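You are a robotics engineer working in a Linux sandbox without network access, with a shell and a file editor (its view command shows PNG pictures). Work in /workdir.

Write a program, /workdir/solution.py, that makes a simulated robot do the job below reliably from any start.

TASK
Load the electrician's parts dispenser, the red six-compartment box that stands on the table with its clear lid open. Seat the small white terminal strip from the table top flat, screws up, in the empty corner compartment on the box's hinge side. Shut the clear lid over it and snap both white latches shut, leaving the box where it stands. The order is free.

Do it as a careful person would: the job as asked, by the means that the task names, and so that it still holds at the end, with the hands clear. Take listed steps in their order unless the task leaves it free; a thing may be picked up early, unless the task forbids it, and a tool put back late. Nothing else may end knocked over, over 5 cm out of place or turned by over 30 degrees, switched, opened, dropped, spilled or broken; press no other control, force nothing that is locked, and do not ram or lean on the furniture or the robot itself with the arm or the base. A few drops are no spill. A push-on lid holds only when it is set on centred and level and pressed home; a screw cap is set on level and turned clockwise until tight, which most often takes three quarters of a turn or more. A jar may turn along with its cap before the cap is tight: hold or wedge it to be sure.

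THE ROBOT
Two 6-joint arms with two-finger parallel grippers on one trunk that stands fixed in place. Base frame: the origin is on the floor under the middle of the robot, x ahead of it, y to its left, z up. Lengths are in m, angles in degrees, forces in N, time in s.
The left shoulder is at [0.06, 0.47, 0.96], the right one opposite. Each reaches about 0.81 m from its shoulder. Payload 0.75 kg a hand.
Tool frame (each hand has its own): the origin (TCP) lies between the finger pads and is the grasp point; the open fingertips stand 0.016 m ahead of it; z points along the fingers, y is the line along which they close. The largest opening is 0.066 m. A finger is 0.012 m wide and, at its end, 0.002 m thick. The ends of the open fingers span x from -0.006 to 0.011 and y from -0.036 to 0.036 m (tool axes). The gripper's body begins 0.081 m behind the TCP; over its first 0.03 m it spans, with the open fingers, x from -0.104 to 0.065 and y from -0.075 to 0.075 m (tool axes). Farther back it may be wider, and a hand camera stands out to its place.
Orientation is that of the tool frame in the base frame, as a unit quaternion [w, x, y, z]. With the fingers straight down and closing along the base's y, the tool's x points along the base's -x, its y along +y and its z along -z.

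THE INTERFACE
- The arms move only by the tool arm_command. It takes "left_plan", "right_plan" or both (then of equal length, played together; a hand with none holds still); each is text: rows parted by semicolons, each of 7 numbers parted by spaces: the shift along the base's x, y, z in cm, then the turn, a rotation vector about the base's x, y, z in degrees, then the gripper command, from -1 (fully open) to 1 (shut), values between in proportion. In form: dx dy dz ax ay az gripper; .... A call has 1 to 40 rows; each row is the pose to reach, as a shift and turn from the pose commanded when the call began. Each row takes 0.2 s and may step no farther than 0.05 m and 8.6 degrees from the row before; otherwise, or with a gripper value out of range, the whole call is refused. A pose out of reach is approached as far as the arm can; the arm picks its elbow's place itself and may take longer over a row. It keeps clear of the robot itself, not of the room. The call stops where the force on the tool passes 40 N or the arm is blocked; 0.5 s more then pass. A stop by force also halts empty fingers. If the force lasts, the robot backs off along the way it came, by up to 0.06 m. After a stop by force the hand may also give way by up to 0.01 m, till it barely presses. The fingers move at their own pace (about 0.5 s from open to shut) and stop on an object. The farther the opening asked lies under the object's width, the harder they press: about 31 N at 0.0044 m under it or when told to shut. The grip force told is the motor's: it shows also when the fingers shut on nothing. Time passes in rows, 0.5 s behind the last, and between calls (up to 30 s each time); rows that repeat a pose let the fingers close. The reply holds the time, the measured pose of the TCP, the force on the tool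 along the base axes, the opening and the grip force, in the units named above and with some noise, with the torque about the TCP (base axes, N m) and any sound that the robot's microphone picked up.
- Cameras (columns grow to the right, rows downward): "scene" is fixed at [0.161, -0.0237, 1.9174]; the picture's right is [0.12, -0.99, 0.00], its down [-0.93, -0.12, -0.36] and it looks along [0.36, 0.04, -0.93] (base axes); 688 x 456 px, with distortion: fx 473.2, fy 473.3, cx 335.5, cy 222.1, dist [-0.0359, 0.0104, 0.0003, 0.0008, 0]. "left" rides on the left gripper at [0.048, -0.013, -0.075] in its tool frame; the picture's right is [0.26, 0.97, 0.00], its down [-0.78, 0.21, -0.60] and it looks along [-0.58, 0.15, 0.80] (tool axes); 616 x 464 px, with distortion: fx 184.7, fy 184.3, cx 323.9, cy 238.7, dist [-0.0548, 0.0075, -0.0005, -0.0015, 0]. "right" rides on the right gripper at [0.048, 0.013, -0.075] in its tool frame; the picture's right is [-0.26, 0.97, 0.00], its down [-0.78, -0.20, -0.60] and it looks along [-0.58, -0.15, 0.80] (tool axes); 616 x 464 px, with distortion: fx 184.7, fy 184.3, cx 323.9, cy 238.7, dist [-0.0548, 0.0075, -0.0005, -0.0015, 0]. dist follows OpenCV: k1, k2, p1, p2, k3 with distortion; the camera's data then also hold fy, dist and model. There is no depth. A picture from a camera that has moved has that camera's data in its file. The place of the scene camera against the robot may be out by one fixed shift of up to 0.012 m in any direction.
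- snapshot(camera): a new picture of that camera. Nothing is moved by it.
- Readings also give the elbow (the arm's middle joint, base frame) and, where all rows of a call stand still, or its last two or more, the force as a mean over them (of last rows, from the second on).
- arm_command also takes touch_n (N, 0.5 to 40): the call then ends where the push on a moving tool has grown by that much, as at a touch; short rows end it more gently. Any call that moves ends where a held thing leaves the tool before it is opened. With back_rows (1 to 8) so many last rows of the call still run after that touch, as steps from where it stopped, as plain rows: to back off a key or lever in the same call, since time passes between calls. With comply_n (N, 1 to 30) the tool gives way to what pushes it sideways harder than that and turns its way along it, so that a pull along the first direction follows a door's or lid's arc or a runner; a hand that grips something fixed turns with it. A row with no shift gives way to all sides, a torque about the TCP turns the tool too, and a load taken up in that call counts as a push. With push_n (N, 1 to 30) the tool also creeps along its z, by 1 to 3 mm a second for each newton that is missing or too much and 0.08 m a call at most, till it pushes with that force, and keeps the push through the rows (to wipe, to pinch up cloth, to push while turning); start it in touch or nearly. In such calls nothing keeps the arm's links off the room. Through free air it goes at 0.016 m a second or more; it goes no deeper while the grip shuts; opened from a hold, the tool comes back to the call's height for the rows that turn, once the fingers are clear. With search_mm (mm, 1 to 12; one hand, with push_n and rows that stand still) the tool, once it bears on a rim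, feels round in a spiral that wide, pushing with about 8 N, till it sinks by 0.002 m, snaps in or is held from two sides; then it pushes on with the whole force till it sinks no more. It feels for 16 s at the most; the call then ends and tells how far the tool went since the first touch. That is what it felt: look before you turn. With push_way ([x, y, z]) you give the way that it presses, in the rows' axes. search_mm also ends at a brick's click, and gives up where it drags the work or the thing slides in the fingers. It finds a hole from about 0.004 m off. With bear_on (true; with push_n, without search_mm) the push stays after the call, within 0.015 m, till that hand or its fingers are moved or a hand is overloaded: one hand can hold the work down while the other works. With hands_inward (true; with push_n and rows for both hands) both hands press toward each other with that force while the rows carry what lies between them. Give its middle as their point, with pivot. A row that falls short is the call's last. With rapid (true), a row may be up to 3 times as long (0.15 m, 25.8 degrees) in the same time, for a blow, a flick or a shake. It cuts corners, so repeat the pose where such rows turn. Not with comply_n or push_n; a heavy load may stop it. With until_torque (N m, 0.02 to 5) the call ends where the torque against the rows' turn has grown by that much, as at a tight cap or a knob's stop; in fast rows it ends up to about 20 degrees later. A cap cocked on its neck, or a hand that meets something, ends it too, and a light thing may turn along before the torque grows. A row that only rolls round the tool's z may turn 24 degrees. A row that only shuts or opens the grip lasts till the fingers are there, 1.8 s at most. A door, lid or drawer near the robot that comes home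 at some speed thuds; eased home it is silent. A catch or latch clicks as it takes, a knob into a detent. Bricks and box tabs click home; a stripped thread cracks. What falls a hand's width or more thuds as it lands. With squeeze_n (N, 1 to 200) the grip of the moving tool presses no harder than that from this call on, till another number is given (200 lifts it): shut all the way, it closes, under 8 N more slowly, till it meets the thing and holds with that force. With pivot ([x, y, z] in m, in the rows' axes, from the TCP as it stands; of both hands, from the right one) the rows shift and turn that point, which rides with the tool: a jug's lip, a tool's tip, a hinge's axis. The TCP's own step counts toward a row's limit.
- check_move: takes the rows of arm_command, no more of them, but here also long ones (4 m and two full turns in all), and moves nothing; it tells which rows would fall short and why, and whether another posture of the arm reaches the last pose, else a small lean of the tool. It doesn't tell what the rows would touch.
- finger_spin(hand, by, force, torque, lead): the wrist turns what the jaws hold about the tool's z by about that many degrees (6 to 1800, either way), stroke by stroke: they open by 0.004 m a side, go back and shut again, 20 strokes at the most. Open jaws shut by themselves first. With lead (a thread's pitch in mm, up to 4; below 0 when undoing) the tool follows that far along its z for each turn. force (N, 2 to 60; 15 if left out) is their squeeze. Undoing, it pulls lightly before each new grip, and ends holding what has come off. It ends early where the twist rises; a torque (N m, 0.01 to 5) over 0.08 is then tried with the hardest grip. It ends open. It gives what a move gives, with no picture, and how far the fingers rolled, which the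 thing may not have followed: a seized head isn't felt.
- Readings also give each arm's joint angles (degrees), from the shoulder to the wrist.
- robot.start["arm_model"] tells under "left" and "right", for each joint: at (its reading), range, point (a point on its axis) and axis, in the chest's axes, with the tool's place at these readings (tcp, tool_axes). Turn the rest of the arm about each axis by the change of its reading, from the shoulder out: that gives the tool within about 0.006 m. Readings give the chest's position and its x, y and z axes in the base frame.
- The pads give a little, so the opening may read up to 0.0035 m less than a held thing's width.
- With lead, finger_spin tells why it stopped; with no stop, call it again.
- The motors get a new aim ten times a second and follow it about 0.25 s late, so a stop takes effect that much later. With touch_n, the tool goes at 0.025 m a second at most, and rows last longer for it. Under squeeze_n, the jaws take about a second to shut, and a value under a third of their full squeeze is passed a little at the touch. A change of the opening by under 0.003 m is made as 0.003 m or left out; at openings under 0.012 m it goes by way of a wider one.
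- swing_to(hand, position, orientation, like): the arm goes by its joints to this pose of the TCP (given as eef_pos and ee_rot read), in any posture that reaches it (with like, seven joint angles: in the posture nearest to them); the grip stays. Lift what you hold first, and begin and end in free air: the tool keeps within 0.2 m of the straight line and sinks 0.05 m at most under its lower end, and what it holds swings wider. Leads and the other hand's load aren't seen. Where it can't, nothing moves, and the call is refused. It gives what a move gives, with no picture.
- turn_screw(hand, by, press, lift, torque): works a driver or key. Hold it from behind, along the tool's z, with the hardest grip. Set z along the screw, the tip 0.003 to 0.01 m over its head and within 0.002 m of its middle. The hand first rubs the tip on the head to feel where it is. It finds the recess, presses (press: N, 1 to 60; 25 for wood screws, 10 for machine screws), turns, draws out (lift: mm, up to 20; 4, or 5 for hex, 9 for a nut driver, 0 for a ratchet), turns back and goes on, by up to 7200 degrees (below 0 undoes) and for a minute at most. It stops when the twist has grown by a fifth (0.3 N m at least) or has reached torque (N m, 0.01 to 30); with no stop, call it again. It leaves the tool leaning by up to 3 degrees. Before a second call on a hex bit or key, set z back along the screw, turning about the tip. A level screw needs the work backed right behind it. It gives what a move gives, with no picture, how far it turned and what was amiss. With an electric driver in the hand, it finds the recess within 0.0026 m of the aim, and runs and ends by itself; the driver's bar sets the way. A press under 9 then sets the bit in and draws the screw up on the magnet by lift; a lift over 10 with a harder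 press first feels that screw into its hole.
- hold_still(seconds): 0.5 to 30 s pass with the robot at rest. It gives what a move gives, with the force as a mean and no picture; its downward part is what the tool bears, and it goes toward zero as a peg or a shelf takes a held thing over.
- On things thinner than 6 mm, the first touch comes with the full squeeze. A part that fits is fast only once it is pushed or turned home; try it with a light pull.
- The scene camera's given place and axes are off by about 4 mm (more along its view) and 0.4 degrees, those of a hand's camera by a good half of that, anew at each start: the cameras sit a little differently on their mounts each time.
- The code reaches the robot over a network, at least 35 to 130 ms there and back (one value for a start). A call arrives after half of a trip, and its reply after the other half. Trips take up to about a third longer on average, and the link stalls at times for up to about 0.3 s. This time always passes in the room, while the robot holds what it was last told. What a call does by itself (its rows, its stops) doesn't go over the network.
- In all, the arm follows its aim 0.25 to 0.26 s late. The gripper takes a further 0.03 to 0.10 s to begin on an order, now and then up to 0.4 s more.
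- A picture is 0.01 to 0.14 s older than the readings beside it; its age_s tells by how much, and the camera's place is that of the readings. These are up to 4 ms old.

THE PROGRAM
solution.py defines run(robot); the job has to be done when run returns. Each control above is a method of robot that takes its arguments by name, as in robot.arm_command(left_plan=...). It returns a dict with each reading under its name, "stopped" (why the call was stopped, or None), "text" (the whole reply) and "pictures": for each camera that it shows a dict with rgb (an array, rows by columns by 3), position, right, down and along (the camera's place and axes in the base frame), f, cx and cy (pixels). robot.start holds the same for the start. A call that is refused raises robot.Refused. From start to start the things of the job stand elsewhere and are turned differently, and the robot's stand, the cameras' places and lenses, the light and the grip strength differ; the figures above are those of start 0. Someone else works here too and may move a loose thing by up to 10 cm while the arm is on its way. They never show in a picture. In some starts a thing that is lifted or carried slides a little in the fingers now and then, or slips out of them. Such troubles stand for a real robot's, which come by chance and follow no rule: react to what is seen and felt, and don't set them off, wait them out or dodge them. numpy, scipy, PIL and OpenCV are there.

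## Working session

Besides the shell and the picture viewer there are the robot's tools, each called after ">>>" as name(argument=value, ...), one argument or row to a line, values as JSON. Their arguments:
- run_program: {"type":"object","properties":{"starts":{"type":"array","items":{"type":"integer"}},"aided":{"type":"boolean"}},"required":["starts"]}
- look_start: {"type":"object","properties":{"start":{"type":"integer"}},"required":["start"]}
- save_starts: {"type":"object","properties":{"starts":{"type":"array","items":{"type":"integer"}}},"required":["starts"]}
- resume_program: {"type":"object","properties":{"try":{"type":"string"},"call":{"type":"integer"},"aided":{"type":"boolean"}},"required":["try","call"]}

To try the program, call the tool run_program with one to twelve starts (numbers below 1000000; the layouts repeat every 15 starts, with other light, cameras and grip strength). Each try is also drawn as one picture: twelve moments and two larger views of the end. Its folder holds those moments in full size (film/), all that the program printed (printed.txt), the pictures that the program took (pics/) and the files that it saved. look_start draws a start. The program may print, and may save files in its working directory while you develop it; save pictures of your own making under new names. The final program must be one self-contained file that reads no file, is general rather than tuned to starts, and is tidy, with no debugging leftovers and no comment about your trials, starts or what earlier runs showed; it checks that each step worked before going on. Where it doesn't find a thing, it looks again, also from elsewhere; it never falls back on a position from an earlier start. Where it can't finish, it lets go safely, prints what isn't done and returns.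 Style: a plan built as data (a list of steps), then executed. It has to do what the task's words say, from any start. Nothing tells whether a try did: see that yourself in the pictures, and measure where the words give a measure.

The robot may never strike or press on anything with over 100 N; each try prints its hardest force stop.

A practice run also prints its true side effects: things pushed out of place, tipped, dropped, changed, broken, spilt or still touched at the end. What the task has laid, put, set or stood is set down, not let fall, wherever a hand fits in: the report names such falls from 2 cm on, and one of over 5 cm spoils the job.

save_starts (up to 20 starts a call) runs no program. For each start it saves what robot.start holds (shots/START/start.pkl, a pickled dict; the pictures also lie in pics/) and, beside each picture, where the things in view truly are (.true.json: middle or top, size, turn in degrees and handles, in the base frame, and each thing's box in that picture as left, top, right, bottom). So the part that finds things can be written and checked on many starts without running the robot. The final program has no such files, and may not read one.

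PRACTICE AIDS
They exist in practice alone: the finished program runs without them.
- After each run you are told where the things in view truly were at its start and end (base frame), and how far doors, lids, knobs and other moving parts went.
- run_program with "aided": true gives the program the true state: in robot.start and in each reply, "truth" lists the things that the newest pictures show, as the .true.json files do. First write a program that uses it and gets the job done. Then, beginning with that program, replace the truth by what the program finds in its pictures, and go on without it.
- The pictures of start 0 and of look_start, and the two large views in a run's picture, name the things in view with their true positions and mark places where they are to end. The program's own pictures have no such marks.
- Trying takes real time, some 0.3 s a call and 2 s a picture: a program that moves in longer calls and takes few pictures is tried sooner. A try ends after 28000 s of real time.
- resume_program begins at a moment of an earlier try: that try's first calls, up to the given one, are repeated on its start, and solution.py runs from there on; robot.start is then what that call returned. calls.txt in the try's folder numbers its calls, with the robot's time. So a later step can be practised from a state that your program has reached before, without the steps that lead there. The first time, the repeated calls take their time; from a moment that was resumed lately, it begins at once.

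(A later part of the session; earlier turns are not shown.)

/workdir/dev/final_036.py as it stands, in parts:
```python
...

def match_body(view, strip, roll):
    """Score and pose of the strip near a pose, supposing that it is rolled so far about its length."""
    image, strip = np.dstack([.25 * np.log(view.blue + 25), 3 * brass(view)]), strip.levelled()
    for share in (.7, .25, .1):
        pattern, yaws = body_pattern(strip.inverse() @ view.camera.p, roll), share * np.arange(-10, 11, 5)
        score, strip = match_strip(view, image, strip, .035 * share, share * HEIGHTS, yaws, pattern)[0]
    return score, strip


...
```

>>> run_program(
  starts=[211,210,203],
  aided=true,
)

```text
start 211: the program ran to its end; ended at 346 s after 222 calls; force stops 1, the hardest at 40 N; side effects: none; picture: runs/037_start211/film.png
truly, at the start (base frame, m): terminal strip middle [0.451, -0.051, 0.887], turned -106.0 degrees; empty corner of the wiring compartment box top [0.616, 0.109, 0.888], turned -90.0 degrees; wiring compartment box lid middle [0.67, 0.174, 0.995], turned to 91.9 degrees (shut 0.0, open 92.0); wiring compartment box left latch middle [0.498, 0.235, 0.928], turned to 45.5 degrees (shut 0.0, open 80.0); wiring compartment box right latch middle [0.499, 0.111, 0.928], turned to 45.3 degrees (shut 0.0, open 80.0); voltage pen switch middle [0.498, 0.372, 0.903], slid to 0.0 (shut 0.0, open 0.01); voltage pen middle [0.51, 0.331, 0.889], turned -74.0 degrees; cartridge fuse middle [0.548, 0.176, 0.899], turned -87.0 degrees; wiring compartment box middle [0.583, 0.174, 0.908], turned -90.0 degrees; wire connector middle [0.553, 0.105, 0.9], turned -97.0 degrees; cartridge fuse middle [0.617, 0.236, 0.892], turned -88.0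 degrees
truly, at the end (base frame, m): terminal strip middle [0.627, 0.086, 0.891], turned -41.0 degrees; empty corner of the wiring compartment box top [0.627, 0.091, 0.884], turned -89.0 degrees; wiring compartment box lid middle [0.591, 0.156, 0.925], turned to -0.0 degrees (shut 0.0, open 92.0); wiring compartment box left latch middle [0.516, 0.217, 0.922], turned to 0.0 degrees (shut 0.0, open 80.0); wiring compartment box right latch middle [0.518, 0.093, 0.922], turned to 0.0 degrees (shut 0.0, open 80.0); voltage pen switch middle [0.499, 0.375, 0.903], slid to 0.0 (shut 0.0, open 0.01); voltage pen middle [0.51, 0.333, 0.889], turned -75.0 degrees; cartridge fuse middle [0.552, 0.155, 0.889], turned -87.0 degrees; wiring compartment box middle [0.592, 0.156, 0.901], turned -89.0 degrees
truly, parts that move: wiring compartment box lid turns from 0 (shut) to 92 (open) degrees: 91.9 at the start, -0 to 92 on the way, -0 at the end; wiring compartment box left latch turns from 0 (shut) to 80 (open) degrees: 45.5 at the start, 0 to 45.8 on the way, 0 at the end; wiring compartment box right latch turns from 0 (shut) to 80 (open) degrees: 45.3 at the start, -0 to 45.4 on the way, 0 at the end; voltage pen switch slides from 0 (shut) to 10 (open) mm: 0 at the start, 0 to 0 on the way, 0 at the end; socket parts drawer slides from 0 (shut) to 372 (open) mm: 0 at the start, 0 to 0 on the way, 0 at the end; cross-line laser switch slides from 0 (shut) to 24 (open) mm: 0 at the start, 0 to 0 on the way, 0 at the end; pipe bender lever turns from 0 (shut) to 100 (open) degrees: 0 at the start, 0 to 0 on the way, 0 at the end; last length of the pipe in the bender turns from 0 (shut) to 30 (open) degrees: 0 at the start, 0 to 0 on the way, 0 at the end
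Could not pick up the strip: the strip has moved.
Could not snap the left latch: the latch has not taken.
Done: the strip is seated, the lid is shut and both latches have clicked.

start 210: the program ran to its end; ended at 235 s after 161 calls; force stops 0; side effects: none; picture: runs/037_start210/film.png
truly, at the start (base frame, m): terminal strip middle [0.432, -0.13, 0.887], turned -64.0 degrees; empty corner of the wiring compartment box top [0.616, 0.059, 0.888], turned -90.0 degrees; wiring compartment box lid middle [0.67, 0.124, 0.995], turned to 91.9 degrees (shut 0.0, open 92.0); wiring compartment box left latch middle [0.498, 0.185, 0.928], turned to 45.5 degrees (shut 0.0, open 80.0); wiring compartment box right latch middle [0.499, 0.061, 0.928], turned to 45.3 degrees (shut 0.0, open 80.0); cartridge fuse middle [0.548, 0.126, 0.899], turned -87.0 degrees; voltage pen switch middle [0.498, 0.322, 0.903], slid to 0.0 (shut 0.0, open 0.01); voltage pen middle [0.51, 0.281, 0.889], turned -74.0 degrees; wire connector middle [0.553, 0.055, 0.9], turned -97.0 degrees; wiring compartment box middle [0.583, 0.124, 0.908], turned -90.0 degrees
truly, at the end (base frame, m): terminal strip middle [0.622, 0.056, 0.893], turned -40.0 degrees; empty corner of the wiring compartment box top [0.621, 0.062, 0.886], turned -90.0 degrees; wiring compartment box lid middle [0.586, 0.124, 0.931], turned to -0.0 degrees (shut 0.0, open 92.0); wiring compartment box left latch middle [0.511, 0.186, 0.931], turned to 0.0 degrees (shut 0.0, open 80.0); wiring compartment box right latch middle [0.512, 0.062, 0.924], turned to 0.0 degrees (shut 0.0, open 80.0); voltage pen switch middle [0.493, 0.329, 0.908], slid to 0.0 (shut 0.0, open 0.01); voltage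 pen middle [0.506, 0.289, 0.892], turned -72.0 degrees; cartridge fuse middle [0.555, 0.127, 0.894], turned -86.0 degrees; wire connector middle [0.558, 0.052, 0.891], turned -95.0 degrees; wiring compartment box middle [0.587, 0.125, 0.907], turned -90.0 degrees
truly, parts that move: wiring compartment box lid turns from 0 (shut) to 92 (open) degrees: 91.9 at the start, -0 to 92 on the way, -0 at the end; wiring compartment box left latch turns from 0 (shut) to 80 (open) degrees: 45.5 at the start, -0 to 45.7 on the way, 0 at the end; wiring compartment box right latch turns from 0 (shut) to 80 (open) degrees: 45.3 at the start, -0 to 45.4 on the way, 0 at the end; voltage pen switch slides from 0 (shut) to 10 (open) mm: 0 at the start, 0 to 0 on the way, 0 at the end; cross-line laser switch slides from 0 (shut) to 24 (open) mm: 0 at the start, 0 to 0 on the way, 0 at the end; socket parts drawer slides from 0 (shut) to 372 (open) mm: 0 at the start, 0 to 0 on the way, 0 at the end; pipe bender lever turns from 0 (shut) to 100 (open) degrees: 0 at the start, 0 to 0 on the way, 0 at the end; last length of the pipe in the bender turns from 0 (shut) to 30 (open) degrees: 0 at the start, 0 to 0 on the way, 0 at the end
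Done: the strip is seated, the lid is shut and both latches have clicked.

start 203: the program ran to its end; ended at 253 s after 166 calls; force stops 0; side effects: none; picture: runs/037_start203/film.png
truly, at the start (base frame, m): terminal strip middle [0.554, -0.033, 0.887], turned 1.0 degrees; empty corner of the wiring compartment box top [0.566, 0.059, 0.888], turned -90.0 degrees; wiring compartment box lid middle [0.62, 0.124, 0.995], turned to 91.9 degrees (shut 0.0, open 92.0); wiring compartment box left latch middle [0.448, 0.185, 0.928], turned to 45.5 degrees (shut 0.0, open 80.0); wiring compartment box right latch middle [0.449, 0.061, 0.928], turned to 45.3 degrees (shut 0.0, open 80.0); voltage pen switch middle [0.448, 0.322, 0.903], slid to 0.0 (shut 0.0, open 0.01); voltage pen middle [0.46, 0.281, 0.889], turned -74.0 degrees; cartridge fuse middle [0.498, 0.126, 0.899], turned -87.0 degrees; wiring compartment box middle [0.533, 0.124, 0.908], turned -90.0 degrees; wire connector middle [0.503, 0.055, 0.9], turned -97.0 degrees; cartridge fuse middle [0.567, 0.186, 0.892], turned -88.0 degrees; wire connector middle [0.567, 0.12, 0.893], turned -86.0 degrees
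truly, at the end (base frame, m): terminal strip middle [0.58, 0.063, 0.893], turned -32.0 degrees; empty corner of the wiring compartment box top [0.58, 0.07, 0.886], turned -90.0 degrees; wiring compartment box lid middle [0.544, 0.133, 0.931], turned to -0.0 degrees (shut 0.0, open 92.0); wiring compartment box left latch middle [0.47, 0.194, 0.931], turned to 0.0 degrees (shut 0.0, open 80.0); wiring compartment box right latch middle [0.471, 0.07, 0.924], turned to 0.0 degrees (shut 0.0, open 80.0); voltage pen switch middle [0.441, 0.343, 0.908], slid to 0.0 (shut 0.0, open 0.01); voltage pen middle [0.454, 0.302, 0.892], turned -72.0 degrees; cartridge fuse middle [0.512, 0.134, 0.894], turned -88.0 degrees; wiring compartment box middle [0.546, 0.134, 0.906], turned -90.0 degrees; wire connector middle [0.518, 0.058, 0.891], turned -96.0 degrees; cartridge fuse middle [0.583, 0.197, 0.897], turned -87.0 degrees; wire connector middle [0.582, 0.127, 0.895], turned -85.0 degrees
truly, parts that move: wiring compartment box lid turns from 0 (shut) to 92 (open) degrees: 91.9 at the start, -0 to 92 on the way, -0 at the end; wiring compartment box left latch turns from 0 (shut) to 80 (open) degrees: 45.5 at the start, -0 to 45.8 on the way, 0 at the end; wiring compartment box right latch turns from 0 (shut) to 80 (open) degrees: 45.3 at the start, -0 to 45.5 on the way, 0 at the end; voltage pen switch slides from 0 (shut) to 10 (open) mm: 0 at the start, 0 to 0 on the way, 0 at the end; pipe bender lever turns from 0 (shut) to 100 (open) degrees: 0 at the start, 0 to 0 on the way, 0 at the end; cross-line laser switch slides from 0 (shut) to 24 (open) mm: 0 at the start, 0 to 0 on the way, 0 at the end; socket parts drawer slides from 0 (shut) to 372 (open) mm: 0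 at the start, 0 to 0 on the way, 0 at the end; last length of the pipe in the bender turns from 0 (shut) to 30 (open) degrees: 0 at the start, 0 to 0 on the way, 0 at the end
Done: the strip is seated, the lid is shut and both latches have clicked.
```

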